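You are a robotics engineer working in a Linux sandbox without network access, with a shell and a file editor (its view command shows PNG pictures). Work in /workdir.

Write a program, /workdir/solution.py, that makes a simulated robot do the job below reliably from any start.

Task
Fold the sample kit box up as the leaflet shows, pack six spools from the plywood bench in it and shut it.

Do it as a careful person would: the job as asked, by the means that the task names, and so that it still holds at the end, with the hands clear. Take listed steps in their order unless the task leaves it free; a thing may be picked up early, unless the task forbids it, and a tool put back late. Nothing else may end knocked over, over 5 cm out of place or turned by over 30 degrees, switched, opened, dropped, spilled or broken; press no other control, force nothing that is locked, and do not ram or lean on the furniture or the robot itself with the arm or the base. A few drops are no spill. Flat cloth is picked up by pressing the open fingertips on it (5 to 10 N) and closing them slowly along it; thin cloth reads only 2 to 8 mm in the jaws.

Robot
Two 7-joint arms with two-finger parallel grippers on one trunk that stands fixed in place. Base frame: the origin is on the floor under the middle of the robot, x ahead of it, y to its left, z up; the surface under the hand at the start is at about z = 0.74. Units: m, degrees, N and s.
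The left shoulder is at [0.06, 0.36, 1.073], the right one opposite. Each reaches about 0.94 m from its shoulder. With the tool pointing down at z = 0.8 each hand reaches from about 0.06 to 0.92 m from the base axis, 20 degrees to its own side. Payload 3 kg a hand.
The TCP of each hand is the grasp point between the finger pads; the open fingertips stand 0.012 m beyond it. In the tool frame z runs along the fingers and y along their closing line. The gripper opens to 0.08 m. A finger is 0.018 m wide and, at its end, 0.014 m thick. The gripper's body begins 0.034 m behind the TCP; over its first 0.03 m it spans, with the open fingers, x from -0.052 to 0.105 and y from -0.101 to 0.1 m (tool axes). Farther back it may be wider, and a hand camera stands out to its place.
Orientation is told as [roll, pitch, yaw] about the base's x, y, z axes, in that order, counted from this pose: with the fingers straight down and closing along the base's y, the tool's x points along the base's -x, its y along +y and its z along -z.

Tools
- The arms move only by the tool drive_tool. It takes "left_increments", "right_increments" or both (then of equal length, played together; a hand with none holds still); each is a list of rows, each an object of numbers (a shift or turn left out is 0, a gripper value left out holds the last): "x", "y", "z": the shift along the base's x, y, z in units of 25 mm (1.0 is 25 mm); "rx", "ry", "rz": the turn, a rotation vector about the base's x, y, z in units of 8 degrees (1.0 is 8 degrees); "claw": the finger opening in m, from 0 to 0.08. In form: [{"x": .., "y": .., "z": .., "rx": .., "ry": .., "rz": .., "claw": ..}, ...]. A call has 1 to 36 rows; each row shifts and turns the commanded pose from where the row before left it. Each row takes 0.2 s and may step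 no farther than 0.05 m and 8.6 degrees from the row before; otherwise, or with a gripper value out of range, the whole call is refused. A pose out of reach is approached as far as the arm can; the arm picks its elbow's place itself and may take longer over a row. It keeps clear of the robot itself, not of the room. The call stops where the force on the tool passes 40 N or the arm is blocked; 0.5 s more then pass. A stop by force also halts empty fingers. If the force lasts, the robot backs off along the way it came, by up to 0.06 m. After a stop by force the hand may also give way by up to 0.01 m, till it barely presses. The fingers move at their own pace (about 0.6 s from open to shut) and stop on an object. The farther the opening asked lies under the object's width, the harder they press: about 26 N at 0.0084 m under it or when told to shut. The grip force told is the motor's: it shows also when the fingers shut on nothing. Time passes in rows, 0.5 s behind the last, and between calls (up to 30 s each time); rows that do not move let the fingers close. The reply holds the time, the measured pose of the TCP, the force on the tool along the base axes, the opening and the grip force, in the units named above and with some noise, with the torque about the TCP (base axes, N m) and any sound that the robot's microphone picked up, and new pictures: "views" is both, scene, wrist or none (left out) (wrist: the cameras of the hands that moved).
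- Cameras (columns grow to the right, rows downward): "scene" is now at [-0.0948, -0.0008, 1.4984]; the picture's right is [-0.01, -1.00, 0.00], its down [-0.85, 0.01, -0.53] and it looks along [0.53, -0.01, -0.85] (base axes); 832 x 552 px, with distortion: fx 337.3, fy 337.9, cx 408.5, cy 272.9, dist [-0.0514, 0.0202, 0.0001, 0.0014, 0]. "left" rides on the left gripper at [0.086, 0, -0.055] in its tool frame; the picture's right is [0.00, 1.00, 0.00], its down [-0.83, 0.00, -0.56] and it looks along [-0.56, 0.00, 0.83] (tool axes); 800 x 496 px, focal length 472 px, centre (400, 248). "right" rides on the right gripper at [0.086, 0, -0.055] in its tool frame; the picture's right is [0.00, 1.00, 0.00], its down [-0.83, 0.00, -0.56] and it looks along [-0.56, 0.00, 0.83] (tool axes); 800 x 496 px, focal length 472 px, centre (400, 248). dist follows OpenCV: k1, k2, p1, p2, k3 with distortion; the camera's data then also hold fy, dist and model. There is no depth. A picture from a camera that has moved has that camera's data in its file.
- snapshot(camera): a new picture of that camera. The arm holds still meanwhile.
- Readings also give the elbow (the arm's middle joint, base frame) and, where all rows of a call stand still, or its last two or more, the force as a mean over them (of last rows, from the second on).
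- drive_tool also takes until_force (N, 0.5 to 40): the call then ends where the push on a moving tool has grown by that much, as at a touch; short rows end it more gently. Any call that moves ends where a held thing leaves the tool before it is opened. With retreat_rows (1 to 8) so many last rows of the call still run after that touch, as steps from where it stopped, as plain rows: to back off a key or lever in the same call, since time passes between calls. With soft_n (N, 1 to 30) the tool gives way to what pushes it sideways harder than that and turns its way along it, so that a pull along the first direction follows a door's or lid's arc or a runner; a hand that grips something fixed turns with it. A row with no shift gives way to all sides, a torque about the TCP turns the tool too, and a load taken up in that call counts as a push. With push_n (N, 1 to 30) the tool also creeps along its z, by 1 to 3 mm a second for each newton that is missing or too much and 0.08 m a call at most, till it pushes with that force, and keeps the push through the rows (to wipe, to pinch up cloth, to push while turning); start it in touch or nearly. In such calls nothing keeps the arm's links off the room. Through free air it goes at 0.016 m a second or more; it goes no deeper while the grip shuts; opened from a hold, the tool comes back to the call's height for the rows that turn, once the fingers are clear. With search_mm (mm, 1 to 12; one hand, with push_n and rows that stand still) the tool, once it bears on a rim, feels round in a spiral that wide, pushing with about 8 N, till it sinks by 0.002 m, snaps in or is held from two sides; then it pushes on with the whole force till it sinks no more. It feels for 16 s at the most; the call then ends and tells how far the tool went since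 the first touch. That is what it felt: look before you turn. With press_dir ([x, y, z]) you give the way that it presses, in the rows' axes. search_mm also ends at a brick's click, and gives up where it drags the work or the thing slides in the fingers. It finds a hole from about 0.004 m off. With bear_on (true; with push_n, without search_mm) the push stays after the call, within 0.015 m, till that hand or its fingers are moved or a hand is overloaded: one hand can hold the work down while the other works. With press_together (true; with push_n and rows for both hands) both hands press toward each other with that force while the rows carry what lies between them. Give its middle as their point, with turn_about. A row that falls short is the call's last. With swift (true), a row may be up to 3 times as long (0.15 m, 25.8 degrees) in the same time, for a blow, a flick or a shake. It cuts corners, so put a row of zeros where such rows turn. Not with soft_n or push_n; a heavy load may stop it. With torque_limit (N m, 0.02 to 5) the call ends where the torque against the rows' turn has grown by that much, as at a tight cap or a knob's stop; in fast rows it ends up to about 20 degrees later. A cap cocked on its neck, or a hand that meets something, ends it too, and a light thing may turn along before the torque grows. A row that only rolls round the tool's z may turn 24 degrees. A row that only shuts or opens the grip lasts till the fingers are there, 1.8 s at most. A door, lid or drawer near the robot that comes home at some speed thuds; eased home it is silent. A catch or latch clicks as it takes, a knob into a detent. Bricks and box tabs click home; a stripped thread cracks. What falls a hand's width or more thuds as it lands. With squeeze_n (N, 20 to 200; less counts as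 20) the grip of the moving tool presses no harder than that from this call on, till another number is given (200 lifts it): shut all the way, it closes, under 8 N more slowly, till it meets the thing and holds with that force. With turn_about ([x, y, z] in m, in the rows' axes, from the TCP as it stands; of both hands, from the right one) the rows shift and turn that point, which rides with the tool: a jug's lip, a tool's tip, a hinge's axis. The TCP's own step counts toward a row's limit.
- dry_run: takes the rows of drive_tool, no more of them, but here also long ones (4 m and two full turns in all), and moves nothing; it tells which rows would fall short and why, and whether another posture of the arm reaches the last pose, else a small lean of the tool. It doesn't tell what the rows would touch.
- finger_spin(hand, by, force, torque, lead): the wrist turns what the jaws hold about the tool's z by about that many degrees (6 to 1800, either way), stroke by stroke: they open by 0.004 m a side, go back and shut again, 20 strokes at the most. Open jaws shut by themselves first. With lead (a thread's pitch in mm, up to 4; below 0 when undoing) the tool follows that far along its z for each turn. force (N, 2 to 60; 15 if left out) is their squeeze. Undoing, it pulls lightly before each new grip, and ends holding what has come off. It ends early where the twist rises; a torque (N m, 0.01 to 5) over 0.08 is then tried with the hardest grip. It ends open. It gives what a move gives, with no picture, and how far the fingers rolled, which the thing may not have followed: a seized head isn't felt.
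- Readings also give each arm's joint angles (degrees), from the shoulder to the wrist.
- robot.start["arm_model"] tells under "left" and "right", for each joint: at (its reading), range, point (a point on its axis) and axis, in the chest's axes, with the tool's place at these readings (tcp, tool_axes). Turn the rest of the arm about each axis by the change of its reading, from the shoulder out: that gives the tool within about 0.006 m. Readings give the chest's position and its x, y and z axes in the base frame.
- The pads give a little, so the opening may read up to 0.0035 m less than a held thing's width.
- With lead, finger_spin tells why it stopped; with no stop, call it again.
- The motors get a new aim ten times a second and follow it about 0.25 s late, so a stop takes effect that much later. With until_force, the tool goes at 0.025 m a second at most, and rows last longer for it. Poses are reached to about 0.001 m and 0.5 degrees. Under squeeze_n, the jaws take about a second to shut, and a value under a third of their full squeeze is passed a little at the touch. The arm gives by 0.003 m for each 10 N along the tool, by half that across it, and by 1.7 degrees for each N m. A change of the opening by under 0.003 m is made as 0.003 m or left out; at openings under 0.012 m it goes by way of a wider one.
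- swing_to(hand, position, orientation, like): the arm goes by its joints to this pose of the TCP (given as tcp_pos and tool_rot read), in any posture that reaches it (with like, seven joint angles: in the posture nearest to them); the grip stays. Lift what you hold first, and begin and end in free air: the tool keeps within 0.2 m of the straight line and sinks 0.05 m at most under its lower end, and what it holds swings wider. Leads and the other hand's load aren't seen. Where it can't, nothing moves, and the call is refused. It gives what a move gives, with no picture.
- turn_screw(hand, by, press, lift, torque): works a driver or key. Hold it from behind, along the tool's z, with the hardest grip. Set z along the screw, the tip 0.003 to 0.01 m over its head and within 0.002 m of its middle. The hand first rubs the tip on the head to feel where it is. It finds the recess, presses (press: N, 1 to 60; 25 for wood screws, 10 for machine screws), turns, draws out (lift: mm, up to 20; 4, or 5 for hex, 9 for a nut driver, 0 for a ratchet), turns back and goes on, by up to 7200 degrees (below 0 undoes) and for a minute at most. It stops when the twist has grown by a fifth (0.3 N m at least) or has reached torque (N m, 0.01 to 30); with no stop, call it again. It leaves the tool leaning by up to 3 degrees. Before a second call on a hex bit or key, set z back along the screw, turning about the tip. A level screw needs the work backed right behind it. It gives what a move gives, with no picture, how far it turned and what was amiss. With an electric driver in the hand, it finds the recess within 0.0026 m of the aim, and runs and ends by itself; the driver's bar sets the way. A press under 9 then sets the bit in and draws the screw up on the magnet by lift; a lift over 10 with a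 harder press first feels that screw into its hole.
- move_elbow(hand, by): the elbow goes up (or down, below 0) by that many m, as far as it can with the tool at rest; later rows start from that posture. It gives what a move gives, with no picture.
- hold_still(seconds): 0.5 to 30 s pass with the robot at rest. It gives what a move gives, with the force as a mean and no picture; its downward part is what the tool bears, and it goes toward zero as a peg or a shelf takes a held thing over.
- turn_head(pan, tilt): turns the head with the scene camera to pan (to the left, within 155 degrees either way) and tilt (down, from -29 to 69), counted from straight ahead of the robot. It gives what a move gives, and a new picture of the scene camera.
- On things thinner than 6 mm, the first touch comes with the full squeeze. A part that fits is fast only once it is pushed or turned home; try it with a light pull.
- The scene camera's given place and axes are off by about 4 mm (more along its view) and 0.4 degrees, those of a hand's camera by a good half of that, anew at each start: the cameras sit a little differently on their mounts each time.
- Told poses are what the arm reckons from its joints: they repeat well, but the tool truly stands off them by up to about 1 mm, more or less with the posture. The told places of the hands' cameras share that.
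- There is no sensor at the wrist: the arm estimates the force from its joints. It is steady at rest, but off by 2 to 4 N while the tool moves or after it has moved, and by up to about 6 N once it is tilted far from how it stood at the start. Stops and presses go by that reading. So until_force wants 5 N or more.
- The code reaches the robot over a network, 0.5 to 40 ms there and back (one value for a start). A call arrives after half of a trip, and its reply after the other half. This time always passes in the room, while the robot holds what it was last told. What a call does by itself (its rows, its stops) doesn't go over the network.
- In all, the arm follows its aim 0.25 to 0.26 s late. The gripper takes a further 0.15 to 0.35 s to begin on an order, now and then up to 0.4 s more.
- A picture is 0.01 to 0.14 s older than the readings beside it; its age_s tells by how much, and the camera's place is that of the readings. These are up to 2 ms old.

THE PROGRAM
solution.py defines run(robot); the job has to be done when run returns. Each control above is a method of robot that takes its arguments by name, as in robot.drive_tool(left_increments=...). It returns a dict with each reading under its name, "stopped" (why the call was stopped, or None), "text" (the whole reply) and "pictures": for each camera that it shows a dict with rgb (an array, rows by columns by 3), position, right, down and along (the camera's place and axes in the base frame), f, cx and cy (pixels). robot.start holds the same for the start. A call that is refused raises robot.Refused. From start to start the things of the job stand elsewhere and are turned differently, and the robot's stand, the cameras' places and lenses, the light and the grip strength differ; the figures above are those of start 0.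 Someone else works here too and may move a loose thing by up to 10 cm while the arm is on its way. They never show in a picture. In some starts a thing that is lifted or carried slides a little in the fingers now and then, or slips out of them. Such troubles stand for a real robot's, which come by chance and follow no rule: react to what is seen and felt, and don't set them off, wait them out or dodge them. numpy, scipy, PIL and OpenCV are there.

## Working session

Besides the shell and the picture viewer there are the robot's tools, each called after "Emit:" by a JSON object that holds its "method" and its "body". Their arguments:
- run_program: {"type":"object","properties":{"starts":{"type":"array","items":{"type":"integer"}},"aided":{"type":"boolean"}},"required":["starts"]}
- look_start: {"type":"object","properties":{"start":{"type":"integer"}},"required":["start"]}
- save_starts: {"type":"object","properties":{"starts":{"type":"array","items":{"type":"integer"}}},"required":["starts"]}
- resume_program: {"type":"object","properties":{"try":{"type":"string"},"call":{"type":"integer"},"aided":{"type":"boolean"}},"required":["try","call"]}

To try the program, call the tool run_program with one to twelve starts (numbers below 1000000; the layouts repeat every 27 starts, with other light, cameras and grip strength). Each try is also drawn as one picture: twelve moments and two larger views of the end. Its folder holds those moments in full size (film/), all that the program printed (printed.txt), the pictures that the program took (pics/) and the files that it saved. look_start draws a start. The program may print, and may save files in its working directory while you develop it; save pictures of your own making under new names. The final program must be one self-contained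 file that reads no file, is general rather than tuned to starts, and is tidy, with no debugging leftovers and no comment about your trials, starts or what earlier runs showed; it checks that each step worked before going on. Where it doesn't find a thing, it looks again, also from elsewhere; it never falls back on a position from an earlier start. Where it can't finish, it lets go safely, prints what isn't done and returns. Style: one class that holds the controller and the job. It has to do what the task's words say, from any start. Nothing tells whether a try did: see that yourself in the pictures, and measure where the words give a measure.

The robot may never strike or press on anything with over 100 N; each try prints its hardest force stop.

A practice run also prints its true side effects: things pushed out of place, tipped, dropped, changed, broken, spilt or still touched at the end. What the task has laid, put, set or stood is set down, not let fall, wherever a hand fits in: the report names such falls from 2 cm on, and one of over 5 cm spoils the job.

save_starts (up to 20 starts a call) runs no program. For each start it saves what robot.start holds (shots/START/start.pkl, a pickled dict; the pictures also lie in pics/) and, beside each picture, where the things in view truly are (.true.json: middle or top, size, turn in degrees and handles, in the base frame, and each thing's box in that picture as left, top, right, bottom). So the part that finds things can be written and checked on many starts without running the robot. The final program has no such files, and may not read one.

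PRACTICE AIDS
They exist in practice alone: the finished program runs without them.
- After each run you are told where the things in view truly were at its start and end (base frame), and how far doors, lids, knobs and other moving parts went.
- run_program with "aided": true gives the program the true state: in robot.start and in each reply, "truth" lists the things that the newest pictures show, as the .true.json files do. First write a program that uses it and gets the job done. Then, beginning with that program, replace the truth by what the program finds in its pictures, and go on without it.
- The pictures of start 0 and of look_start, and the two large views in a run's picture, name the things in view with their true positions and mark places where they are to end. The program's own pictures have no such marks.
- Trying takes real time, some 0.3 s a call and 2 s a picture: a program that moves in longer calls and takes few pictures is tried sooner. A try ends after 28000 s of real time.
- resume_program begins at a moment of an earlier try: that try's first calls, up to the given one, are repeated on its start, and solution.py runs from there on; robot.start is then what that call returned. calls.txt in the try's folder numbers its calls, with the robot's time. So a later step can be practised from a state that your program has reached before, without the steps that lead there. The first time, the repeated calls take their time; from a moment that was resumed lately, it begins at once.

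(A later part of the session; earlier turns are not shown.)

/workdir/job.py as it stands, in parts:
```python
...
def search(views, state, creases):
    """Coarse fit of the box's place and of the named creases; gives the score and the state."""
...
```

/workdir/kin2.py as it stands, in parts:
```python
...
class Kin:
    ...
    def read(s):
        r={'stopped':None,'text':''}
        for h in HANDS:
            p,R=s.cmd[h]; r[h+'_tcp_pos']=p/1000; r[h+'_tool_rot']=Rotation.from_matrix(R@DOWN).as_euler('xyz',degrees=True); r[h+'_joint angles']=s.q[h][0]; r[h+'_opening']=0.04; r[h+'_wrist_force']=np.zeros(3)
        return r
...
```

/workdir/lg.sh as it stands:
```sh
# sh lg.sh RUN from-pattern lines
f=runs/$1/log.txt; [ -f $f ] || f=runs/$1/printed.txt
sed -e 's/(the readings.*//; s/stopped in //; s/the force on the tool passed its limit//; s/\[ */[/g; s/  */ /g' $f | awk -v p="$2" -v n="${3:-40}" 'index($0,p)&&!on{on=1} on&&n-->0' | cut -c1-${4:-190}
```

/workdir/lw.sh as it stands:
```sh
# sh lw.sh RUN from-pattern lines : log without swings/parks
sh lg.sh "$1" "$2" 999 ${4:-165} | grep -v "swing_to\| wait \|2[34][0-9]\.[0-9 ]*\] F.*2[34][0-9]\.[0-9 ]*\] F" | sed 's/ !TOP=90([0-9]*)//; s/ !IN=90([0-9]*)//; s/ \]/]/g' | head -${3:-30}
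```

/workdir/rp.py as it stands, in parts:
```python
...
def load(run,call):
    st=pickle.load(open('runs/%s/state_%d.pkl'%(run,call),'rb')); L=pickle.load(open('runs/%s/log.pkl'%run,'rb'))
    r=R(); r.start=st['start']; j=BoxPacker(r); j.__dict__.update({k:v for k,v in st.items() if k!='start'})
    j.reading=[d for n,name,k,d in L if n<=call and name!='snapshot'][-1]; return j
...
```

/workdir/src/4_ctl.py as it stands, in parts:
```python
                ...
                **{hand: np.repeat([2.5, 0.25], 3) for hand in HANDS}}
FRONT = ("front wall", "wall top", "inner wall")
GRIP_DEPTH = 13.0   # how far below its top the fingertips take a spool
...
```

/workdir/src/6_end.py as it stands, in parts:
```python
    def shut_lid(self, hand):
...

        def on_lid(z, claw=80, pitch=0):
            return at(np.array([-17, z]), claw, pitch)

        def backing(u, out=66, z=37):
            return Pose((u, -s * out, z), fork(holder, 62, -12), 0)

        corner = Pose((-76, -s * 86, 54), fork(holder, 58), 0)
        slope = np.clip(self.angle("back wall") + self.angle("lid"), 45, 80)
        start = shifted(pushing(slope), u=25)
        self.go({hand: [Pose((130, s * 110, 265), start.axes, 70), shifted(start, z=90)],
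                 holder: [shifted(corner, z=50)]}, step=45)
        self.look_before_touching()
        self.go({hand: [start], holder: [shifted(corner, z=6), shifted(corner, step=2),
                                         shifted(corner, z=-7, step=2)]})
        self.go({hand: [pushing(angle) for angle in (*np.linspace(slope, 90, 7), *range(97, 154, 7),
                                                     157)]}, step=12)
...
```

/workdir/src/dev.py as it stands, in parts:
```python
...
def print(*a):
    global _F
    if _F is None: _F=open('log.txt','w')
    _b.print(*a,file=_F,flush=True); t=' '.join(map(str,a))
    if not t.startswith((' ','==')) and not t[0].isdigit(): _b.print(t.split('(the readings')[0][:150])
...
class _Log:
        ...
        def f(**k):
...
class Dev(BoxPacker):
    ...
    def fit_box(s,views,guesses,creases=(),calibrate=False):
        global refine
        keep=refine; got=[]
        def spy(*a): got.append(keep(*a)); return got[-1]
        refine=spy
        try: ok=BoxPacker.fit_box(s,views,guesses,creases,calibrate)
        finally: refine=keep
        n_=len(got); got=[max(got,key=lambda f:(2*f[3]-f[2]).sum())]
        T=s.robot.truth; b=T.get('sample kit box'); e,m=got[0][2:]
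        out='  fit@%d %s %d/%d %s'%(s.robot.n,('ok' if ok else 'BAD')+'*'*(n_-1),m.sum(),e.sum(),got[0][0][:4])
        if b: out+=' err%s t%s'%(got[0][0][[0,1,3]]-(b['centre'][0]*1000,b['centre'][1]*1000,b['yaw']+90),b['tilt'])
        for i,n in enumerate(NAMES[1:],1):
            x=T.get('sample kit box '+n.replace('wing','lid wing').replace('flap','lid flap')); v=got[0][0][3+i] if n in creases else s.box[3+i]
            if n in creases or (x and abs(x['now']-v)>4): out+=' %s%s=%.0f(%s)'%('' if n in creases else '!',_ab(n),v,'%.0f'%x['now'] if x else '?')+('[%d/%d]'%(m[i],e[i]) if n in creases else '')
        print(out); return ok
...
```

```bash
cd /workdir && for s in 11 12; do echo "--- $s"; sh lw.sh 053_start$s "== rolling" 70 175 | awk '/== raising/{exit} {print}' | head -13;  done; for s in 6 13 1; do echo "--- $s"; sh lw.sh 053_start$s "== rolling" 70 175 | awk '/== raising/{exit} {print}' | tail -n +11; done
```

```text
--- 11
== rolling the front in (call 125, t226)
 roll_front['left', 20, 0] merits[-23, -23, -23, 7, 12]
129 t242 L[-182. 50.1 80.] F[-1 0 1] o0.0 R[49.4 -7.7 66.7] F[-2 0 -1] o30.0 
 fit@132 ok 264/298 [382.8 -89.7 739.6 11.] err[0.8 -0.7 0.] t0
133 t246 L[-182.4 49.9 0.6] F[-3 1 2] o9.5 R[51.2 -7.5 10.2] F[-1 2 5] o29.7 STOP row 18 (left hand): at 40 N 
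134 t250 L[-179.6 49.2 0.6] F[-1 1 1] o0.0 R[51.7 -7.5 9.9] F[-2 0 6] o29.7 STOP row 19 (right hand): at 40 N 
135 t254 L[-180.1 49.2 0.5] F[0 0 1] o0.0 R[52.9 -7.4 9.9] F[-1 1 7] o29.7 STOP row 16 (right hand): at 40 N 
136 t257 L[-180.8 49.3 0.6] F[0 -1 1] o0.0 R[53.6 -7.3 9.7] F[-1 0 6] o29.7 STOP row 16 (right hand): at 40 N 
rolling the front in: row 16 (right hand): at 40 N 
137 t261 R[75.9 -6.4 55.8] F[-1 0 0] o39.8 
138 t265 L[-179.6 49.4 51.4] F[-1 0 -1] o10.1 
 fit@145 ok*** 1130/1211 [389.8 -92.5 739.6 10.7] err[0.8 -0.5 -0.3] t0 FW=-1(?)[60/65] TOP=3(?)[6/6] IN=-0(?)[127/133]
 roll_front['left', 0, 1] merits[-20, -20, -20, 17]
--- 12
== rolling the front in (call 128, t225)
 roll_front['left', 0, 0] merits[17]
131 t234 L[-182. 49.8 79.3] F[1 -1 1] o0.0 R[49.2 -8.2 67.1] F[2 0 0] o30.4 
 fit@134 ok 251/281 [431. -53.9 740.3 -13.] err[1. 0.1 0.] t0
135 t239 L[-180.8 49.7 -0.2] F[1 1 7] o0.0 R[50.2 -7.6 6.1] F[-5 -7 29] o30.4 
136 t240 L[-181.3 49.4 -0.] F[1 0 0] o0.0 (r F[-5 -6 30]) 
137 t242 L[-178. 49.6 0.3] F[-3 0 0] o0.0 (r F[-3 -6 29]) 
138 t243 L[-177.6 49.9 -0.2] F[-8 1 1] o0.0 (r F[-2 -5 28]) 
139 t249 L[-122.7 49.9 82.3] F[-5 2 5] o0.0 (r F[2 -2 25]) 
140 t251 L[-180.3 50.5 21.1] F[-1 1 1] o0.0 (r F[1 -2 26]) 
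 fit@143 ok*** 159/217 [433.7 -56.5 740.3 -13.1] err[0.7 -0.5 -0.1] t0 FW=20(20)[20/21]
144 t259 L[-60.7 49.3 48.4] F[-4 0 5] o39.4 (r F[2 -2 25]) 
145 t260 L[-55.5 49.1 42.7] F[-2 1 8] o42.2 (r F[2 -2 25]) 
--- 6
139 t256 (l F[0 5 36]) R[-120.4 -50.1 83.9] F[-7 2 4] o0.0 
140 t257 R[-131.7 -51.5 82.1] F[-1 1 0] o0.0 STOP row 4 (left hand): at 40 N 
rolling the front in: row 4 (left hand): at 40 N 
141 t261 R[-131.7 -60.5 133.] F[-1 0 0] o9.9 
142 t264 L[75.4 7.3 53.6] F[1 1 0] o40.1 
 fit@150 ok*** 1210/1264 [376.2 20.5 739.3 15.5] err[0.2 0.5 -0.5] t0 FW=20(?)[60/65] TOP=5(?)[7/7] IN=-0(?)[111/113]
 spools 6 err[0.9 0.9 0.9 1.7 1.5 3.6] true 6 tilts [0, 0, 0, 0, 0, 0]
 roll_front['right', 0, 1] merits[17]
154 t283 L[49.8 7.8 66.5] F[0 2 0] o30.3 R[-182.3 -50.4 79.5] F[-1 1 1] o0.0 
 fit@157 ok 287/325 [376.4 19.9 739.3 15.4] err[0.4 -0.1 -0.6] t0
158 t287 L[50.3 7.6 7.6] F[-5 7 32] o29.9 R[-181.4 -49.4 21.3] F[0 0 3] o0.0 
159 t294 (l F[-5 3 34]) R[-62.5 -50.2 49.3] F[-5 1 7] o39.4 
160 t296 (l F[-5 3 34]) R[-56.1 -50.2 43.] F[-3 2 8] o42.2 
161 t299 (l F[-5 3 34]) R[-61.6 -50.4 12.5] F[2 2 6] o28.6 
162 t301 (l F[-4 3 33]) R[-64.4 -50.2 13.5] F[-9 2 10] o13.3 
163 t303 (l F[-4 2 34]) R[-66.4 -50.3 13.3] F[2 1 7] o9.2 
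164 t306 (l F[-3 2 33]) R[-66.3 -50.4 9.3] F[-2 2 28] o9.2 heard: click, click 
165 t309 (l F[-3 3 34]) R[-67.1 -50.4 71.] F[-2 1 -1] o26.2 
166 t312 (l F[-3 2 33]) R[-64.4 -44.2 49.1] F[-2 4 22] o0.0 
167 t314 (l F[-3 2 32]) R[-64.3 -44.2 48.7] F[-3 3 29] o0.0 
168 t315 (l F[-3 2 33]) R[-64.9 -43.9 90.7] F[-1 2 0] o0.0 
169 t316 L[52.3 7.5 90.] F[0 2 0] o30.3 
 fit@177 ok 1117/1192 [377.3 22.4 739.3 15.9] err[0.3 0.4 -0.1] t0 FW=89(?)[158/161]
 spools 6 err[1.7 0.5 0.7 1.4 1.5 3.8] true 6 tilts [0, 0, 0, 0, 0, 0]
--- 13
136 t246 L[-175.4 50.6 2.2] F[-4 0 0] o0.0 (r F[-2 -10 31]) 
137 t248 L[-175. 50.7 2.1] F[-5 2 0] o0.0 (r F[-3 -8 30]) 
138 t248 L[-174.5 50.8 2.2] F[-8 2 1] o0.0 (r F[-2 -7 30]) 
139 t254 L[-119.6 50.5 84.2] F[-4 3 4] o0.0 (r F[0 -6 30]) 
140 t257 L[-180.3 50.5 21.4] F[0 0 1] o0.0 (r F[0 -6 30]) 
 fit@143 ok*** 140/164 [504.3 19. 738.2 -18.6] err[0.3 -1. 0.4] t0 FW=21(19)[11/11] !TOP=0(5)
144 t265 L[-61.8 49.9 50.1] F[-5 -1 8] o39.1 (r F[1 -5 29]) 
145 t266 L[-55.4 49.8 43.5] F[-2 -3 8] o41.6 (r F[1 -6 29]) 
146 t269 L[-60.5 50.7 12.9] F[3 0 4] o26.1 (r F[1 -5 29]) 
147 t272 L[-66. 51.3 12.7] F[-14 5 9] o8.8 (r F[2 -4 26]) 
148 t276 L[-65.8 50.4 9.2] F[-6 3 26] o9.2 (r F[2 -4 26]) 
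149 t280 L[-65.8 50. 6.4] F[-6 1 18] o9.4 (r F[2 -5 26]) 
150 t283 L[-64.2 50.5 68.9] F[0 0 0] o26.3 (r F[1 -5 28]) 
rolling the front in: the inner wall's tabs did not click home
151 t287 L[-63.1 61. 119.6] F[0 -1 1] o36.2 (r F[1 -5 27]) 
152 t290 R[74.2 -3.9 55.5] F[1 -2 -1] o40.3 
 fit@160 ok*** 962/1053 [504.7 15.3 738.2 -19.6] err[-0.3 -0.7 -0.6] t0 FW=91(?)[164/172] TOP=95(77)[2/3] IN=7(101)[20/21]
 roll_front['left', 0, 1] merits[15]
164 t307 L[-55.8 49.4 107.3] F[0 0 2] o79.9 R[49.4 -8.5 66.9] F[-1 -3 0] o30.2 
 fit@167 ok 405/461 [505.2 15.5 738.2 -19.4] err[0.2 -0.5 -0.4] t0 !TOP=95(77) !IN=7(101)
168 t311 L[-55.6 50. 38.2] F[1 -1 1] o79.9 R[50.3 -7.6 8.3] F[-8 -10 32] o30.1 
169 t316 L[-52.2 49.6 36.3] F[0 -1 1] o42.5 (r F[-2 -5 28]) 
170 t318 L[-62. 49.4 11.6] F[0 0 1] o27.4 (r F[-2 -4 28]) 
171 t320 L[-64.2 49.2 11.6] F[-7 -1 0] o9.0 (r F[1 -6 25]) 
172 t324 L[-64.2 49. 10.3] F[-5 3 26] o9.2 (r F[1 -5 24]) 
173 t328 L[-64.3 49. 6.3] F[-4 0 20] o9.2 (r F[2 -5 24]) heard: click, click 
174 t330 L[-64.3 48.8 69.] F[0 -1 0] o26.3 (r F[2 -5 24]) 
175 t333 L[-63.5 44.6 50.1] F[-4 3 23] o0.0 (r F[2 -4 24]) 
176 t335 L[-63.4 44.6 49.8] F[-3 4 29] o0.0 (r F[3 -4 23]) 
177 t336 L[-63.1 44. 90.] F[0 -1 2] o0.0 (r F[2 -5 25]) 
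178 t338 R[54.3 -7.3 90.1] F[-1 -2 -2] o30.2 
 fit@186 ok 946/1038 [507.4 12.3 738.2 -20.1] err[-0.6 -0.7 -0.1] t0 FW=91(?)[159/171]
--- 1
141 t242 (l F[-5 4 30]) R[-181. -49.5 21.3] F[-1 0 1] o0.0 
 fit@144 ok*** 123/203 [502. 49.7 739.5 6.7] err[-0. 0.7 -0.3] t0 FW=23(22)[17/18]
145 t250 (l F[-3 3 29]) R[-61.3 -49.5 49.6] F[-4 -1 6] o39.1 
146 t252 (l F[-3 3 29]) R[-55.8 -49.5 43.2] F[-3 -1 7] o42.2 
147 t255 (l F[-3 2 28]) R[-60.9 -49.6 12.3] F[2 0 4] o25.8 
148 t257 (l F[-2 3 28]) R[-65.3 -49.7 12.9] F[-10 -4 8] o12.5 
149 t259 (l F[-1 3 28]) R[-66.6 -49.5 12.2] F[3 -1 2] o9.1 
150 t262 (l F[-1 3 27]) R[-66.6 -49.1 8.1] F[-1 -1 20] o9.1 heard: click, click 
151 t264 (l F[-1 3 27]) R[-67.6 -48.9 70.3] F[-1 -1 -1] o26.2 
152 t267 (l F[-1 3 27]) R[-64.3 -44.8 48.8] F[-2 -4 18] o0.0 
153 t269 (l F[-1 3 27]) R[-64.3 -44.7 48.5] F[-1 -5 26] o0.0 
154 t270 (l F[-2 3 27]) R[-64.7 -45. 90.1] F[1 0 -1] o0.0 
155 t272 L[52.1 4.4 89.6] F[-2 1 1] o30.0 
 fit@162 ok 1009/1106 [503.2 49.7 739.5 6.9] err[-0.8 0.7 -0.1] t0 FW=90(89)[157/167]
```

```bash
cd /workdir && for s in 0 1 2 4 5 6 7 8 9 11 12 13; do echo -n "$s: "; grep -m1 -o "fit@17 ok[^t]*" runs/053_start$s/log.txt | tr '\n' ' '; python3 - $s <<'E'
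import pickle,sys,re
t=open('runs/053_start%s/log.txt'%sys.argv[1]).read().split('\n')
out=[]
for i,l in enumerate(t):
    m=re.findall(r'([LR])\[\s*(-?[\d.]+)\s+(-?[\d.]+)\s+(-?[\d.]+)\s*\] F\[([^\]]*)\] o([\d.]+)',l)
    if len(m)==2:
        lo=[x for x in m if abs(float(x[3]))<3 and float(x[5])<1]
        hi=[x for x in m if float(x[3])<9 and float(x[5])>20 or float(x[1])<-100 and abs(float(x[2]))>70 and float(x[3])<9]
        if lo and hi: out.append('%s z%s hold z%s F%s'%(lo[0][0],lo[0][3],hi[0][3],hi[0][4].split()[-1]))
print(' | '.join(out))
E
done
```

```text
0: fit@17 ok 2256/2569 [395.7 -22.5 739.5   5.9] err[ 0.7 -0.5 -0.1]  L z0.9 hold z5.1 F28 | R z1. hold z5.3 F31 | R z1.1 hold z8. F5 | R z1. hold z8. F4 | R z0.8 hold z7.5 F34
1: fit@17 ok 1975/2396 [497.5  46.8 739.5   6.5] err[-0.5  0.8 -0.5]  L z0.7 hold z5. F25 | R z0.8 hold z5.2 F34 | R z0.6 hold z7.6 F30
2: fit@17 ok 2158/2560 [ 487.4 -128.5  740.8   16.2] err[ 1.4 -0.5  0.2]  L z-0.3 hold z4.1 F24 | R z-0.4 hold z4.1 F22 | L z-2.7 hold z6. F30
4: fit@17 ok 2267/2594 [399.7 -39.8 740.2   3.9] err[ 0.7  0.2 -0.1]  L z0.1 hold z4.5 F25 | R z0.1 hold z4.4 F30 | R z-0. hold z6.4 F28 | R z0.5 hold z6.6 F32
5: fit@17 ok 1636/1841 [418.9   0.2 738.9  19.6] err[ 0.9  0.2 -0.4]  L z1.5 hold z5.7 F28 | R z1.3 hold z5.6 F33 | R z1.5 hold z8.1 F34
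6: fit@17 ok 2244/2614 [375.   12.2 739.3  14.8] err[-0.   0.2 -0.2]  L z0.8 hold z5.8 F28 | R z1.2 hold z5.4 F32 | R z1. hold z7.7 F37
7: fit@17 ok 2155/2633 [576.7  12.7 741.3   4.5] err[ 0.7 -0.3 -0.5]  L z-0.8 hold z3.5 F18 | R z-0.9 hold z3.2 F24 | R z-1. hold z5.7 F21
8: fit@17 ok 2113/2589 [ 466.5 -116.5  739.8   -7.4] err[ 0.5 -0.5 -0.4]  L z0.5 hold z4.7 F30 | R z0.5 hold z5. F23 | L z0.4 hold z7. F30
9: fit@17 ok 2104/2461 [ 446.5 -106.1  740.     3.1] err[ 0.5 -0.1  0.1]  L z0.2 hold z4.8 F26 | R z0.8 hold z4.6 F26 | L z0.2 hold z6.9 F27
11: fit@17 ok 2311/2653 [380.6 -88.9 739.6  11. ] err[ 0.6  0.1 -0. ]  L z0.4 hold z4.6 F28 | R z0.5 hold z4.9 F26 | L z0.6 hold z7. F35
12: fit@17 ok 2165/2661 [428.7 -54.8 740.3 -12.9] err[0.7 0.2 0.1]  L z0.2 hold z4. F24 | R z-0.2 hold z4.5 F28 | L z-0.2 hold z6.1 F29
13: fit@17 ok 918/949 [496.   21.2 738.2 -18.6] err[ 1.  -0.8  0.4]  L z2.4 hold z6.6 F31 | R z2.2 hold z6.3 F32 | L z2.2 hold z8.4 F29 | L z2.4 hold z8.5 F33
```

```bash
cd /workdir && for s in 0 1 2 4 5 6 7 8 9 11 12 13; do python3 - $s <<'E'
import pickle,sys,re
s=sys.argv[1]
L=pickle.load(open('runs/053_start%s/log.pkl'%s,'rb'))
out=[];last=None
cl=[n for n,name,k,d in L if 'click' in d.get('heard','')]
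for n,name,k,d in L:
    T=d.get('truth') or []
    if isinstance(T,dict): T=T.get('things',[])
    D={x['name'][15:]:x.get('now') for x in T if x['name'].startswith('sample kit box ')}
    if cl and n>cl[0] and 'wall top' in D:
        v=(round(D['wall top']),round(D.get('inner wall',0)))
        if v!=last: out.append('%d:%s'%(n,v)); last=v
t=open('runs/053_start%s/log.txt'%s).read().split('\n')
i=[k for k,l in enumerate(t) if 'click, click' in l or 'click' in l][0]
def short(l): 
    m=re.search(r'[LR]\[\s*(-?[\d.]+)\s+(-?[\d.]+)\s+(-?[\d.]+)\s*\] F\[([^\]]*)\]',l); return 'u%s z%s F%s'%(m[1],m[3],m[4].split()[-1]) if m else ''
print(s,cl,out[:5],'|',short(t[i]),'|',short(t[i+2]),'|',short(t[i+3]))
E
done; python3 - <<'E'
import pickle
L=pickle.load(open('/workdir/runs/053_start2/log.pkl','rb'))
for n,name,k,d in L:
    if n in (150,): print(d['text'][-500:])
E
grep "roll_front" runs/053_start*/log.txt | cut -c10-90
```

```text
0 [152] ['153:(80, 99)', '154:(84, 96)', '155:(88, 91)', '158:(88, 0)', '170:(88, 91)'] | u-66.8 z10.4 F32 | u-64.3 z48.9 F19 | u-64.1 z48.4 F32
1 [150] ['151:(80, 99)', '152:(84, 95)', '153:(87, 92)', '171:(87, 94)', '178:(85, 94)'] | u-66.6 z8.1 F20 | u-64.3 z48.8 F18 | u-64.3 z48.5 F26
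2 [149] ['150:(80, 99)', '170:(80, 101)', '177:(79, 100)', '201:(79, 0)', '211:(79, 100)'] | u-68.3 z11.6 F28 |  | u-68.8 z69.7 F-2
4 [149] ['150:(81, 98)', '151:(84, 94)', '152:(90, 89)', '155:(90, 0)', '160:(90, 89)'] | u-67.1 z8.9 F26 | u-64.6 z48. F18 | u-64.1 z47.1 F28
5 [153] ['154:(79, 100)', '155:(80, 99)', '156:(84, 95)', '159:(84, 0)', '167:(84, 95)'] | u-66. z5.5 F17 | u-65.1 z49.6 F22 | u-64.9 z49.2 F29
6 [164] ['165:(80, 98)', '166:(86, 94)', '167:(89, 90)', '187:(89, 92)', '190:(89, 91)'] | u-66.3 z9.3 F28 | u-64.4 z49.1 F22 | u-64.3 z48.7 F29
7 [182] ['183:(80, 99)', '185:(84, 95)', '186:(84, 94)', '202:(84, 96)', '206:(84, 97)'] |  | u76.2 z52.2 F-1 | u15.1 z238.7 F0
8 [149] ['150:(80, 99)', '151:(83, 96)', '152:(88, 91)', '167:(88, 92)', '174:(87, 92)'] | u-67.6 z10. F25 | u-63.9 z48.6 F18 | u-63.1 z47.7 F25
9 [154] ['155:(81, 98)', '156:(85, 94)', '157:(90, 89)', '164:(90, 0)', '165:(90, 89)'] | u-68. z9.1 F23 | u-65.1 z48.1 F17 | u-65.1 z47.5 F25
11 [166] ['167:(80, 99)', '168:(85, 94)', '169:(90, 88)', '170:(90, 89)', '177:(90, 0)'] | u-67.2 z9.9 F26 | u-64.2 z48.4 F18 | u-63.8 z47.7 F26
12 [150] ['151:(81, 98)', '158:(81, 0)', '159:(81, 98)', '166:(81, 100)', '173:(80, 98)'] | u-68.7 z8.9 F2 | u-67.6 z59.5 F1 | u73.8 z52.2 F-1
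13 [173] ['174:(79, 100)', '175:(81, 98)', '176:(84, 95)', '193:(84, 97)', '197:(83, 97)'] |  | u74.2 z55.5 F-1 | u-83.9 z238. F0
tcp_pos: [0.5495, -0.1208, 0.7574]
right_tool_rot: [-0.1, 27.5, 16.3]
right_wrist_force: [1.4, -0.5, 25.3]
right_torque: [0.08, -0.04, -0.15]
right_opening: 0.0302
right_grasp_force: 0.1
right_joint angles: [-16.7, 57.4, 47.0, 100.6, -36.8, 70.9, 31.3]
right_elbow: [0.361, -0.387, 1.196]
left joints allow a turn about the tool's z of: [0.0, -130.0]
chest position: [-0.0004, 0.0002, 1.0731]
chest axes: [[1.0, 0.0, 0.0004], [0.0, 1.0, -0.0001], [-0.0004, 0.0001, 1.0]]
head pan, tilt: [-16.1, 52.4]
start0/log.txt:  roll_front['right', 0, 0] merits[17]
start1/log.txt:  roll_front['right', 0, 0] merits[17]
start11/log.txt:  roll_front['left', 20, 0] merits[-23, -23, -23, 7, 12]
start11/log.txt:  roll_front['left', 0, 1] merits[-20, -20, -20, 17]
start12/log.txt:  roll_front['left', 0, 0] merits[17]
start13/log.txt:  roll_front['left', 0, 0] merits[17]
start13/log.txt:  roll_front['left', 0, 1] merits[15]
start2/log.txt:  roll_front['left', 0, 0] merits[-9, -11, -8, -4, -3, -4]
start4/log.txt:  roll_front['right', 0, 0] merits[17]
start5/log.txt:  roll_front['right', 0, 0] merits[17]
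start6/log.txt:  roll_front['right', 0, 0] merits[17]
start6/log.txt:  roll_front['right', 0, 1] merits[17]
start7/log.txt:  roll_front['right', 0, 0] merits[17]
start7/log.txt:  roll_front['right', 0, 1] merits[17]
start7/log.txt:  roll_front['right', 0, 2] merits[15]
start8/log.txt:  roll_front['left', 0, 0] merits[17]
start9/log.txt:  roll_front['left', 0, 0] merits[8, 7, 2, 17]
```

```bash
cd /workdir && for s in 11 2 1; do echo "--- $s"; sh lw.sh 053_start$s "== shutting" 44 165;  done
```

```text
--- 11
== shutting the lid (call 423, t777)
 shut_lid['right'] merits[12]
426 t788 L[-76. 86. 104.2] F[-2 1 0] o0.0 R[186.9 19.5 211.8] F[-2 0 1] o70.0 
 fit@429 ok 413/549 [376.2 -95.5 739.6 7.3] err[0.2 0.5 0.3] t0
430 t791 L[-75.1 87.5 52.] F[-2 3 15] o0.0 R[186.3 20.4 122.4] F[-1 0 -1] o70.0 
431 t798 (l F[-2 3 15]) R[-69. 20.2 88.2] F[1 -1 0] o70.0 
432 t802 L[105. 66.6 36.8] F[-1 2 -1] o0.0 
 fit@435 ok*** 170/225 [370.8 -112.1 739.6 -0.] err[0.8 0.9 -0.] t0 BW=46(47)[1/1] LID=34(33)[37/55]
shutting the lid: the lid slipped off the finger
436 t806 R[-70.4 26.9 139.6] F[0 0 -2] o79.8 
437 t810 L[104.8 140.6 62.7] F[-4 -1 -1] o10.1 
 fit@444 ok*** 836/1076 [370.8 -112.6 739.6 -0.] err[0.8 0.4 -0.] t0 BW=48(?)[27/37] LID=32(33)[108/121] FLAP=65(64)[85/92]
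 shut_lid['right'] merits[0, 12]
447 t828 L[-76. 86. 104.5] F[0 1 0] o0.0 R[94.5 20.5 250.] F[0 -2 0] o70.0 
 fit@450 ok 482/614 [371.7 -112.3 739.6 0.2] err[1.7 0.7 0.2] t0
451 t831 L[-75.4 84.9 52.1] F[-2 1 19] o0.0 R[94.8 20.2 160.8] F[0 -1 2] o70.0 
452 t837 (l F[-2 1 19]) R[-68.6 21. 88.7] F[1 0 2] o70.0 
453 t841 L[105.5 66.1 37.3] F[-2 1 -1] o0.0 
 fit@456 ok*** 85/99 [371. -111.2 739.6 -0.] err[-0. 1.8 -0.] t0 BW=91(91)[43/47] LID=66(66)[9/12]
457 t843 L[87. 65.5 37.4] F[1 0 0] o0.0 
458 t846 R[-43.3 20.8 80.5] F[-1 0 0] o48.2 
459 t848 L[85.4 66. 37.3] F[3 0 0] o0.0 R[-28. 20.7 70.1] F[-4 -1 1] o48.4 
460 t849 R[-31.5 20.7 57.7] F[-2 -1 4] o49.3 
461 t850 L[87.2 65.1 37.3] F[-2 -1 0] o0.0 R[-39.4 20.8 55.8] F[1 -1 1] o48.7 
462 t852 R[-56.5 20.8 51.3] F[1 3 0] o80.1 
463 t853 R[-56.8 20.7 42.7] F[-1 1 7] o79.8 
465 t863 L[105.5 149.5 70.1] F[-1 -1 -1] o0.0 
466 t865 R[-57. 20.9 109.3] F[1 1 0] o80.1 
 fit@473 ok*** 720/796 [370.4 -113. 739.6 0.5] err[0.4 -0. -0.5] t0 BW=87(87)[158/176] LID=93(95)[88/95] FLAP=82(84)[2/2]
 spools 0
The box is folded, packed and shut.
end call 473 t872 cpu89
--- 2
== shutting the lid (call 456, t816)
 shut_lid['right'] merits[12]
462 t829 L[-75.7 86.6 103.6] F[2 -1 3] o0.0 R[186.8 19.9 211.3] F[-3 -1 2] o69.8 
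 fit@465 ok 371/417 [486.1 -132.2 740.8 16.4] err[0.1 -0.2 0.4] t0
466 t832 L[-74.5 86.2 52.1] F[0 4 20] o0.0 R[186.5 20. 122.3] F[1 0 2] o69.8 
467 t839 R[-30.5 17.9 141.8] F[0 -1 8] o79.9 STOP row 29 (right hand): at 45 N 
shutting the lid: row 29 (right hand): at 45 N 
468 t842 (l F[0 0 7]) R[-36. 18.6 191.8] F[-1 -2 1] o79.9 
469 t846 L[-74.2 128. 79.7] F[2 -3 0] o10.1 
 fit@476 ok*** 809/976 [484.4 -136.8 740.9 14.3] err[0.4 0.2 0.3] t0 BW=50(?)[41/50] LID=36(36)[81/89] FLAP=62(62)[62/65]
 shut_lid['right'] merits[12]
479 t863 L[-75.5 86.2 103.7] F[2 -1 3] o0.0 R[93.2 20.2 250.9] F[0 0 2] o69.8 
 fit@482 ok 373/452 [484.3 -136. 740.8 14.4] err[0.3 1. 0.4] t0
483 t866 L[-75.3 85.8 52.4] F[2 0 18] o0.0 R[93.4 19.4 160.6] F[0 0 1] o69.8 
484 t872 (l F[2 1 16]) R[-69.7 19.3 89.1] F[2 -2 2] o70.2 
485 t876 L[105.6 65.8 36.5] F[2 -3 2] o0.0 
 fit@488 ok*** 147/161 [484.9 -138. 740.8 14.3] err[0.9 -1. 0.3] t0 BW=92(91)[47/47] LID=65(66)[7/10]
489 t878 L[87.6 65.9 36.6] F[2 -2 4] o0.0 
490 t881 R[-44.8 19.6 81.3] F[-2 -1 4] o48.2 
491 t883 L[85.9 67.2 36.6] F[6 -2 1] o0.0 R[-28.4 19.5 70.1] F[-5 0 4] o49.0 
492 t885 R[-32. 19.8 57.5] F[-3 -1 7] o49.7 
493 t886 L[87.5 65.3 36.8] F[2 -4 2] o0.0 R[-39.3 19.4 56.4] F[-1 -1 4] o49.3 
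494 t887 R[-57.9 19.5 51.] F[1 -3 2] o79.9 
495 t888 R[-57.5 19.4 42.6] F[-1 -1 6] o79.6 
497 t898 L[104.6 149.5 68.9] F[2 -4 4] o0.0 
498 t900 R[-57.6 19.6 109.1] F[0 1 0] o79.6 
 fit@505 ok*** 740/783 [483.7 -137.8 740.8 15.1] err[0.7 0.2 0.1] t0 BW=88(88)[158/172] LID=97(94)[52/52] FLAP=85(85)[0/0]
 spools 0
The box is folded, packed and shut.
end call 505 t907 cpu79
--- 1
== shutting the lid (call 407, t711)
 shut_lid['right'] merits[12]
411 t723 L[-76.4 84.7 104.1] F[-1 1 1] o0.0 R[185.9 20.1 212.8] F[-2 0 0] o69.9 
 fit@414 ok 562/730 [494.4 55.7 739.5 6.6] err[0.4 -0.3 -0.4] t0
415 t726 L[-76.3 83.6 52.3] F[-2 2 25] o0.0 R[185.4 20.9 123.1] F[-2 -1 2] o69.9 
416 t733 (l F[-2 2 25]) R[-69.1 20.3 88.5] F[-1 -1 4] o69.9 
417 t737 L[104.8 67.2 37.] F[-2 3 1] o0.0 
 fit@420 ok*** 198/243 [494.2 55.7 739.5 6.3] err[0.2 -0.3 0.3] t0 BW=92(91)[47/48] LID=65(67)[14/15]
421 t740 L[87. 66.6 36.6] F[0 1 2] o0.0 
422 t743 R[-44.4 20.2 81.1] F[-3 -2 2] o48.3 
423 t745 L[85.7 67.3 37.] F[2 2 1] o0.0 R[-29.6 20.9 70.5] F[-6 -2 4] o48.6 
424 t746 R[-32.4 21. 57.6] F[-3 0 6] o49.0 
425 t748 L[87.1 66.2 36.6] F[-3 1 1] o0.0 R[-39.8 20.3 56.] F[2 -2 4] o48.6 
426 t749 R[-57.9 20.4 50.9] F[-1 -1 3] o79.4 
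427 t750 R[-57.7 20.1 43.3] F[-5 -1 6] o79.4 
429 t760 L[104.4 150.6 69.8] F[-2 0 1] o0.0 
430 t762 R[-57.3 20.1 109.1] F[-2 -2 -1] o79.4 
 fit@438 ok*** 794/840 [493. 56.1 739.5 7.] err[0. 0.1 -0.] t0 BW=87(87)[160/174] LID=93(96)[50/50] FLAP=86(84)[1/4]
 spools 0
The box is folded, packed and shut.
end call 438 t770 cpu69
```

```bash
cd /workdir && cat > tt.py <<'E'
import pickle,sys
# python3 tt.py RUN call0 call1 : true crease angles per call (changes only)
run,a,b=sys.argv[1],int(sys.argv[2]),int(sys.argv[3])
L=pickle.load(open('/workdir/runs/%s/log.pkl'%run,'rb'))
ab=lambda n:{'lid':'LID','lid flap':'FLAP','wall top':'TOP','inner wall':'IN','front wall':'FW','back wall':'BW'}.get(n,''.join(w[0] for w in n.replace('lid ','').split()))
last={}
for n,name,k,d in L:
    if not a<=n<=b: continue
    T=d.get('truth') or []
    if isinstance(T,dict): T=T.get('things',[])
    D={ab(x['name'][15:]):x['now'] for x in T if x['name'].startswith('sample kit box ') and x.get('now') is not None}
    for x in T:
        if x['name']=='sample kit box': D.update(x=x['centre'][0]*1000,y=x['centre'][1]*1000,yaw=x['yaw']+90,tilt=x['tilt'])
    ch={k:v for k,v in D.items() if k not in last or abs(v-last[k])>=(1 if k in('x','y','yaw') else 1.5)}
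    last.update(ch)
    if ch: print(n,' '.join('%s=%.0f'%kv for kv in ch.items()))
E
for r in "053_start11 420 466" "053_start2 455 490" "053_start1 407 427"; do echo $r; python3 tt.py $r; done; grep -c . runs/053_start11/calls.txt; ls runs/053_start11/pics | tail -22 | tr '\n' ' '
```

```text
053_start11 420 466
420 lw=87 rw=88 FLAP=62 lbe=86 rs=90 ls=89 rbe=86 LID=2 x=376 y=-96 yaw=7 tilt=0
426 TOP=89 FW=89 IN=90
429 lfe=90
431 BW=47 x=374 y=-97 yaw=6
432 x=370 y=-113 yaw=0
434 LID=33 FLAP=64
452 LID=66
453 lbe=90 BW=91 x=371
458 FLAP=78 LID=68 BW=89
459 FLAP=117 LID=70
460 FLAP=115 LID=78
461 FLAP=96 LID=80
462 FLAP=89 LID=90 BW=87
463 FLAP=84 LID=95
053_start2 455 490
455 lw=84 rs=89 ls=88 lbe=87 FLAP=59 LID=-0 rbe=86 TOP=79 x=486 y=-132 yaw=16 tilt=0
462 IN=100 FW=89
465 lfe=90
467 FLAP=71 LID=70 x=483 y=-136 yaw=14
468 FLAP=62
469 x=484 y=-137
470 rw=101 LID=36
484 lw=86 LID=66
485 lbe=90 BW=91
490 FLAP=74 LID=68 BW=88 yaw=15
053_start1 407 427
407 lw=89 rs=89 ls=89 rw=86 lbe=86 rbe=86 FLAP=62 LID=1 x=494 y=56 yaw=7 tilt=0
410 TOP=85
411 IN=94 FW=89
414 lfe=90
416 LID=67
417 lbe=90 BW=91 yaw=6
422 FLAP=76 yaw=7
423 FLAP=114 LID=70
424 LID=78
425 FLAP=96 LID=80 y=55
426 FLAP=89 LID=90 BW=87 x=493
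427 FLAP=85 LID=95
473
481_left.json 481_left.png 482_right.json 482_right.png 486_scene.json 486_scene.png 487_left.json 487_left.png 488_right.json 488_right.png 492_scene.json 492_scene.png 493_left.json 493_left.png 494_right.json 494_right.png 509_scene.json 509_scene.png 510_left.json 510_left.png 511_right.json 511_right.png 
```

```bash
cd /workdir && cat mont.py; sed -n 428,436p runs/053_start11/calls.txt | cut -c1-150; ls runs/053_start11/pics | grep png | awk -F_ '$1>=455 && $1<=470' | tr '\n' ' '; ls runs/053_start2/pics | grep png | awk -F_ '$1>=495 && $1<=525' | tr '\n' ' '; ls runs/053_start2/film runs/053_start11/film | tr '\n' ' '
```

```text
import sys,cv2,glob,numpy as np
# mont.py RUN CAM first last cols [width]
run,cam=sys.argv[1:3]; a,b,n=map(int,sys.argv[3:6]); W=int(sys.argv[6]) if len(sys.argv)>6 else 500
F=sorted(glob.glob('runs/%s/pics/*_%s.png'%(run,cam))); F=F[a:b if b else None]
I=[]
for f in F:
    im=cv2.imread(f)
    if len(sys.argv)>7: x0,y0,x1,y1=map(int,sys.argv[7].split(',')); im=im[y0:y1,x0:x1]
    im=cv2.resize(im,(W,W*im.shape[0]//im.shape[1]),interpolation=cv2.INTER_AREA if W<im.shape[1] else cv2.INTER_CUBIC); cv2.putText(im,f.split('/')[-1][:-4],(3,14),0,0.5,(0,255,255)); I.append(im)
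I+=[I[0]*0]*(-len(I)%n)
cv2.imwrite('tmp/a.png',np.vstack([np.hstack(I[i:i+n]) for i in range(0,len(I),n)]))
428 788.2 s snapshot
429 788.2 s snapshot
430 791.1 s drive_tool
431 798.5 s drive_tool
432 802.0 s drive_tool
433 802.0 s snapshot
434 802.0 s snapshot
435 802.0 s snapshot
436 806.5 s drive_tool
459_scene.png 460_left.png 461_right.png 465_scene.png 466_left.png 467_right.png 498_scene.png 499_left.png 500_right.png 509_scene.png 510_left.png 511_right.png 515_scene.png 516_left.png 517_right.png 521_scene.png 522_left.png 523_right.png runs/053_start11/film: 00_0s.png 01_60s.png 02_98s.png 03_183s.png 04_303s.png 05_394s.png 06_467s.png 07_576s.png 08_709s.png 09_802s.png 10_828s.png 11_873s.png  runs/053_start2/film: 00_0s.png 01_62s.png 02_102s.png 03_178s.png 04_257s.png 05_382s.png 06_444s.png 07_551s.png 08_626s.png 09_816s.png 10_863s.png 11_907s.png 
```

```bash
cd /workdir && cat > m2.py <<'E'
import sys,cv2,numpy as np
# m2.py cols width file[:x0,y0,x1,y1] ...   (files relative to runs/)
n,W=int(sys.argv[1]),int(sys.argv[2]); I=[]
for a in sys.argv[3:]:
    f,*c=a.split(':'); im=cv2.imread('runs/'+f)
    if c: x0,y0,x1,y1=map(int,c[0].split(',')); im=im[y0:y1,x0:x1]
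    im=cv2.resize(im,(W,W*im.shape[0]//im.shape[1]),interpolation=cv2.INTER_AREA if W<im.shape[1] else cv2.INTER_CUBIC); cv2.putText(im,f.replace('/pics','')[:-4],(3,14),0,0.45,(0,255,255)); I.append(im)
H=max(i.shape[0] for i in I); I=[np.pad(i,((0,H-i.shape[0]),(0,0),(0,0))) for i in I]
I+=[I[0]*0]*(-len(I)%n)
cv2.imwrite('tmp/a.png',np.vstack([np.hstack(I[i:i+n]) for i in range(0,len(I),n)]))
E
python3 m2.py 3 520 053_start11/pics/459_scene.png:250,150,650,450 053_start11/pics/460_left.png 053_start11/pics/461_right.png 053_start11/pics/465_scene.png:250,150,650,450 053_start11/pics/466_left.png 053_start11/pics/467_right.png
```

```text
(no output)
```

View /workdir/tmp/a.png

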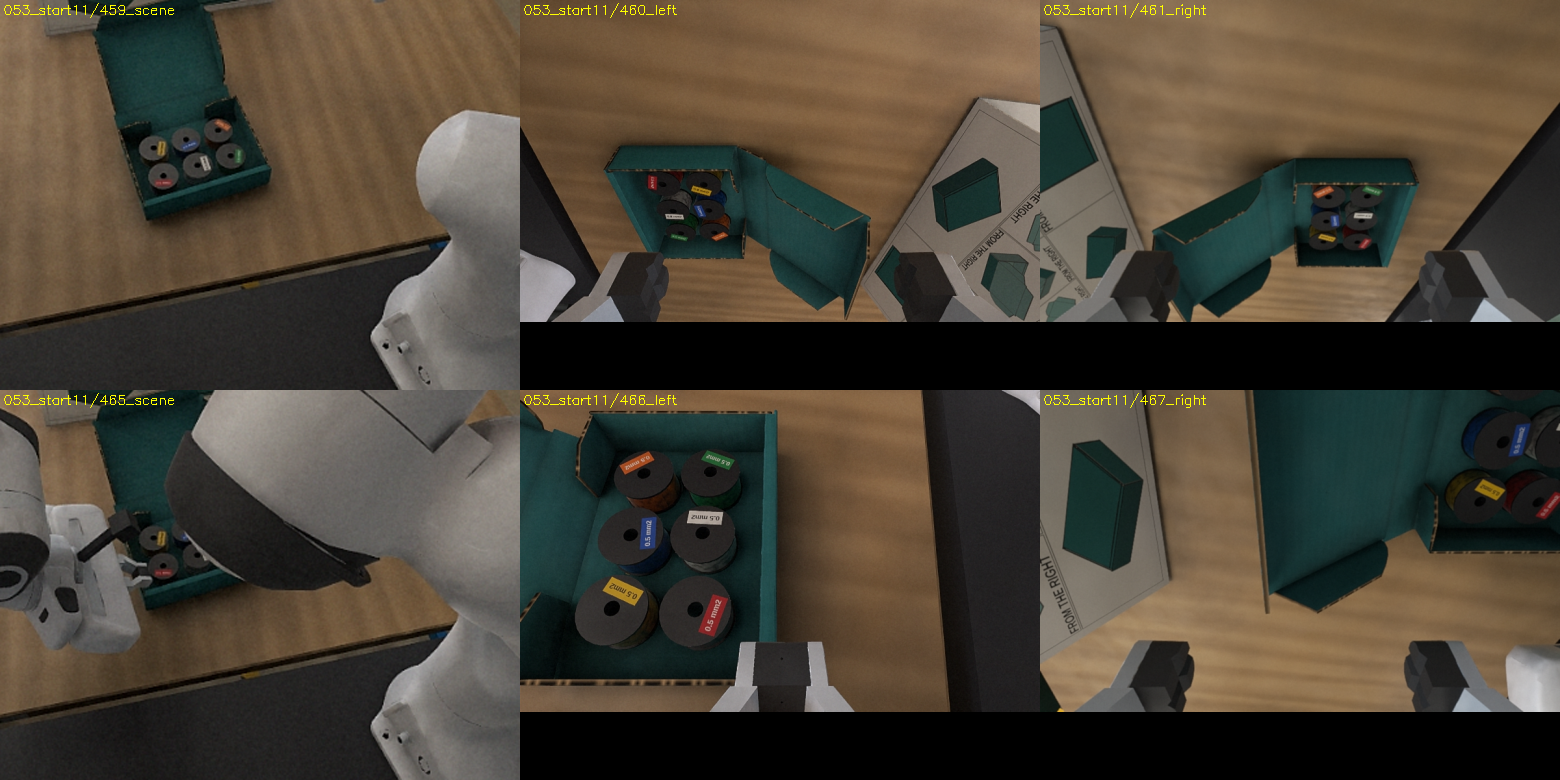

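```bash
cd /workdir && cat rp.py ed.py kin2.py kk.sh; ls runs/053_start2/state*
```

```text
"replay of the planning at a saved state: rp.py RUN CALL"
import sys,pickle
from job import *
np.set_printoptions(suppress=True,linewidth=220,precision=0)
class R:
    class Refused(Exception): pass
def load(run,call):
    st=pickle.load(open('runs/%s/state_%d.pkl'%(run,call),'rb')); L=pickle.load(open('runs/%s/log.pkl'%run,'rb'))
    r=R(); r.start=st['start']; j=BoxPacker(r); j.__dict__.update({k:v for k,v in st.items() if k!='start'})
    j.reading=[d for n,name,k,d in L if n<=call and name!='snapshot'][-1]; return j
def explain(j,step,a):
    paths=j.rehearse(step,a); m,post=j.plan(paths); print(a,'merit',round(m))
    for h,path in paths.items():
        print(' ',h,'now',j.joints(h)[0],'->',post[h],'swing',[x[0].round() for x in j.routes_to(h,post[h][None])])
        S=postures_for(j.arms[h],*path[0]); q=S; M=np.full((7,len(S)),99.)
        for p,Rr in path:
            q=follow(j.arms[h],q,p,Rr); M=np.minimum(M,np.r_[j.margins(h,q)[0],[30-10*norm(forward(j.arms[h],q)[0]-p)]])
        sw=np.max([x[0] for x in j.routes_to(h,S)],0); shown=[]
        for i in np.argsort(-M.min(0)):
            if len(shown)<5 and all(abs(S[i]-S[k]).max()>25 for k in shown): shown.append(i); print('     ',S[i],M[:,i],'swing %.0f'%sw[i])
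def sub(f,a,b):
    f='src/'+[x for x in __import__('os').listdir('src') if x.startswith(f)][0]
    s=open(f).read(); assert s.count(a)==1,(f,a,s.count(a)); open(f,'w').write(s.replace(a,b))
def between(f,a,b,new):
    "replace from the start of a up to (not including) b"
    f='src/'+[x for x in __import__('os').listdir('src') if x.startswith(f)][0]
    s=open(f).read(); assert s.count(a)==1,(f,a,s.count(a)); i=s.index(a); k=s.index(b,i+1) if b else len(s); open(f,'w').write(s[:i]+new+s[k:])
"kinematic check of all steps on the known layouts"
import sys,pickle,json,time
from job import *
np.set_printoptions(suppress=True,linewidth=220,precision=0)
class Kin:
    class Refused(Exception): pass
    def __init__(s,i):
        s.start=pickle.load(open('shots/%d/start.pkl'%i,'rb')); s.arms={h:make_arm(s.start,h) for h in HANDS}; s.q={h:np.array([s.start[h+'_joint angles']]) for h in HANDS}; s.t=0
        s.cmd={h:[x[0] for x in forward(s.arms[h],s.q[h])[:2]] for h in HANDS}
    def read(s):
        r={'stopped':None,'text':''}
        for h in HANDS:
            p,R=s.cmd[h]; r[h+'_tcp_pos']=p/1000; r[h+'_tool_rot']=Rotation.from_matrix(R@DOWN).as_euler('xyz',degrees=True); r[h+'_joint angles']=s.q[h][0]; r[h+'_opening']=0.04; r[h+'_wrist_force']=np.zeros(3)
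        return r
    def put(s,h,p,R,q): s.cmd[h]=[p,R]; s.q[h]=q
class K(BoxPacker):
    def perform(s,step,variants,show=True):
        t0=time.time(); best=None; out=[]
        for a in variants:
            paths=s.rehearse(step,a); m,post=s.plan(paths); out.append('%s:%.0f'%(str(a[0])[0]+''.join(str(x)[:4]+',' for x in a[1:] if isinstance(x,(str,int))),m))
            if best is None or m>best[0]+2: best=m,post,paths,a
            if m>12 and not ALL: break
        m,post,paths,a=best; L={}; txt=''
        for h,path in paths.items():
            q=post[h][None]; M=[]; L[h]=[]; Q=[]; d=abs(q-s.joints(h)).max()
            for p,R in path:
                q=follow(s.arms[h],q,p,R); mm,l=s.margins(h,q); M.append(np.r_[mm[:,0],30-10*norm(forward(s.arms[h],q)[0][0]-p)]); L[h].append(l[0]); Q.append(q[0])
            M=np.array(M); k=M.min(0).argmin(); Q=np.array(Q); j=np.minimum(Q-s.arms[h]['limits'][:,0],s.arms[h]['limits'][:,1]-Q).min(0).argmin()
            txt+=' | %s %s %.0f @%d%% d%.0f'%(h[0],['q%d'%(j+1),'own','bench','leaf','side','rack','reach'][k],M.min(),100*M[:,k].argmin()/len(M),d)
            if VERB: txt+=str(Q[M[:,k].argmin()])
            s.robot.put(h,*path[-1],q)
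        if len(L)==2:
            g=gaps(np.array(L['left']),np.array(L['right']),slice(5,None),slice(5,None)); g[...,-2:,-2:]=1e9; i=np.unravel_index(g.argmin(),g.shape); txt+=' | arms %.0f @%d%% %d/%d'%(g.min()-25,100*i[0]/len(g),i[1]+5,i[2]+5)
        s.reading=s.robot.read(); s.aims={h:s.measured(h) for h in HANDS}
        RES.setdefault(step.__name__,[]).append((m,I,'%s %.1fs'%(' '.join(out),time.time()-t0)+txt))
        if step.__name__=='move_spool':
            s.spools=[x if x is not a[1] else s.box[:3]+turn(Z,s.box[3])@a[2] for x in s.spools]
        if step.__name__=='fold_wing': s.box[SLOT[a[0]+' wing']]=90
    def see_to(s,name,done,work,hoped,tries=4):
        did=not done()
        for _ in range(3 if 'clear' in name else 1):
            if done(): break
            work(0)
        for k,v in hoped.items():
            if 'wing' not in k: s.box[SLOT[k]]=v
        if did: s.perform(s.face_box,[(0,{})])
RES={}; ALL='all' in sys.argv; VERB='v' in sys.argv
for I in [int(x) for x in sys.argv[1:] if x.isdigit()] or range(14):
    r=Kin(I); j=K(r); T=json.load(open('shots/%d/pics/000_scene.true.json'%I))['things']; b=[x for x in T if x['name']=='sample kit box'][0]
    j.box[:4]=b['centre'][0]*1000,b['centre'][1]*1000,740,b['yaw']+90; j.spools=[np.array([*x['centre'][:2],0.764])*1000 for x in T if x['name']=='spool']
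    v=make_view('scene',r.start['pictures']['scene']); mount(v,np.zeros(6)); j.note_surroundings(v); j.set_parks()
    for h in HANDS:
        R=upright(-120*SIGN[h]); q=r.q[h]; p0=r.cmd[h][0]
        for k in np.linspace(0,1,16): q=follow(r.arms[h],q,p0+k*(j.parks[h]-p0),upright(-120*SIGN[h]*k))
        r.put(h,j.parks[h],R,q)
    j.reading=r.read(); j.aims={h:j.measured(h) for h in HANDS}
    for st in j.steps(): j.see_to(*st)
for k,v in RES.items():
    print('==',k,len(v),np.array(sorted(x[0] for x in v))[:14])
    for x in sorted(v)[:(99 if 'full' in sys.argv else 5)]:
        if x[0]<14 or 'full' in sys.argv: print('   %3.0f #%d %s'%x)
export OMP_NUM_THREADS=1; (python3 kin2.py 0 1 2 3 4 5 6 > tmp/ka.txt 2>&1 & python3 kin2.py 7 8 9 10 11 12 13 > tmp/kb.txt 2>&1; wait); cat tmp/ka.txt tmp/kb.txt | grep -v "^    [1][0-9] "| sed -E 's/^(.{70}).*( [0-9.]+s \|.*)$/\1...\2/; s/(\[.{24}).*\]/\1/' | cut -c1-200
runs/053_start2/state_126.pkl
runs/053_start2/state_161.pkl
runs/053_start2/state_17.pkl
runs/053_start2/state_183.pkl
runs/053_start2/state_262.pkl
runs/053_start2/state_287.pkl
runs/053_start2/state_335.pkl
runs/053_start2/state_354.pkl
runs/053_start2/state_373.pkl
runs/053_start2/state_392.pkl
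runs/053_start2/state_414.pkl
runs/053_start2/state_436.pkl
runs/053_start2/state_45.pkl
runs/053_start2/state_456.pkl
runs/053_start2/state_505.pkl
runs/053_start2/state_75.pkl
runs/053_start2/state_99.pkl
```

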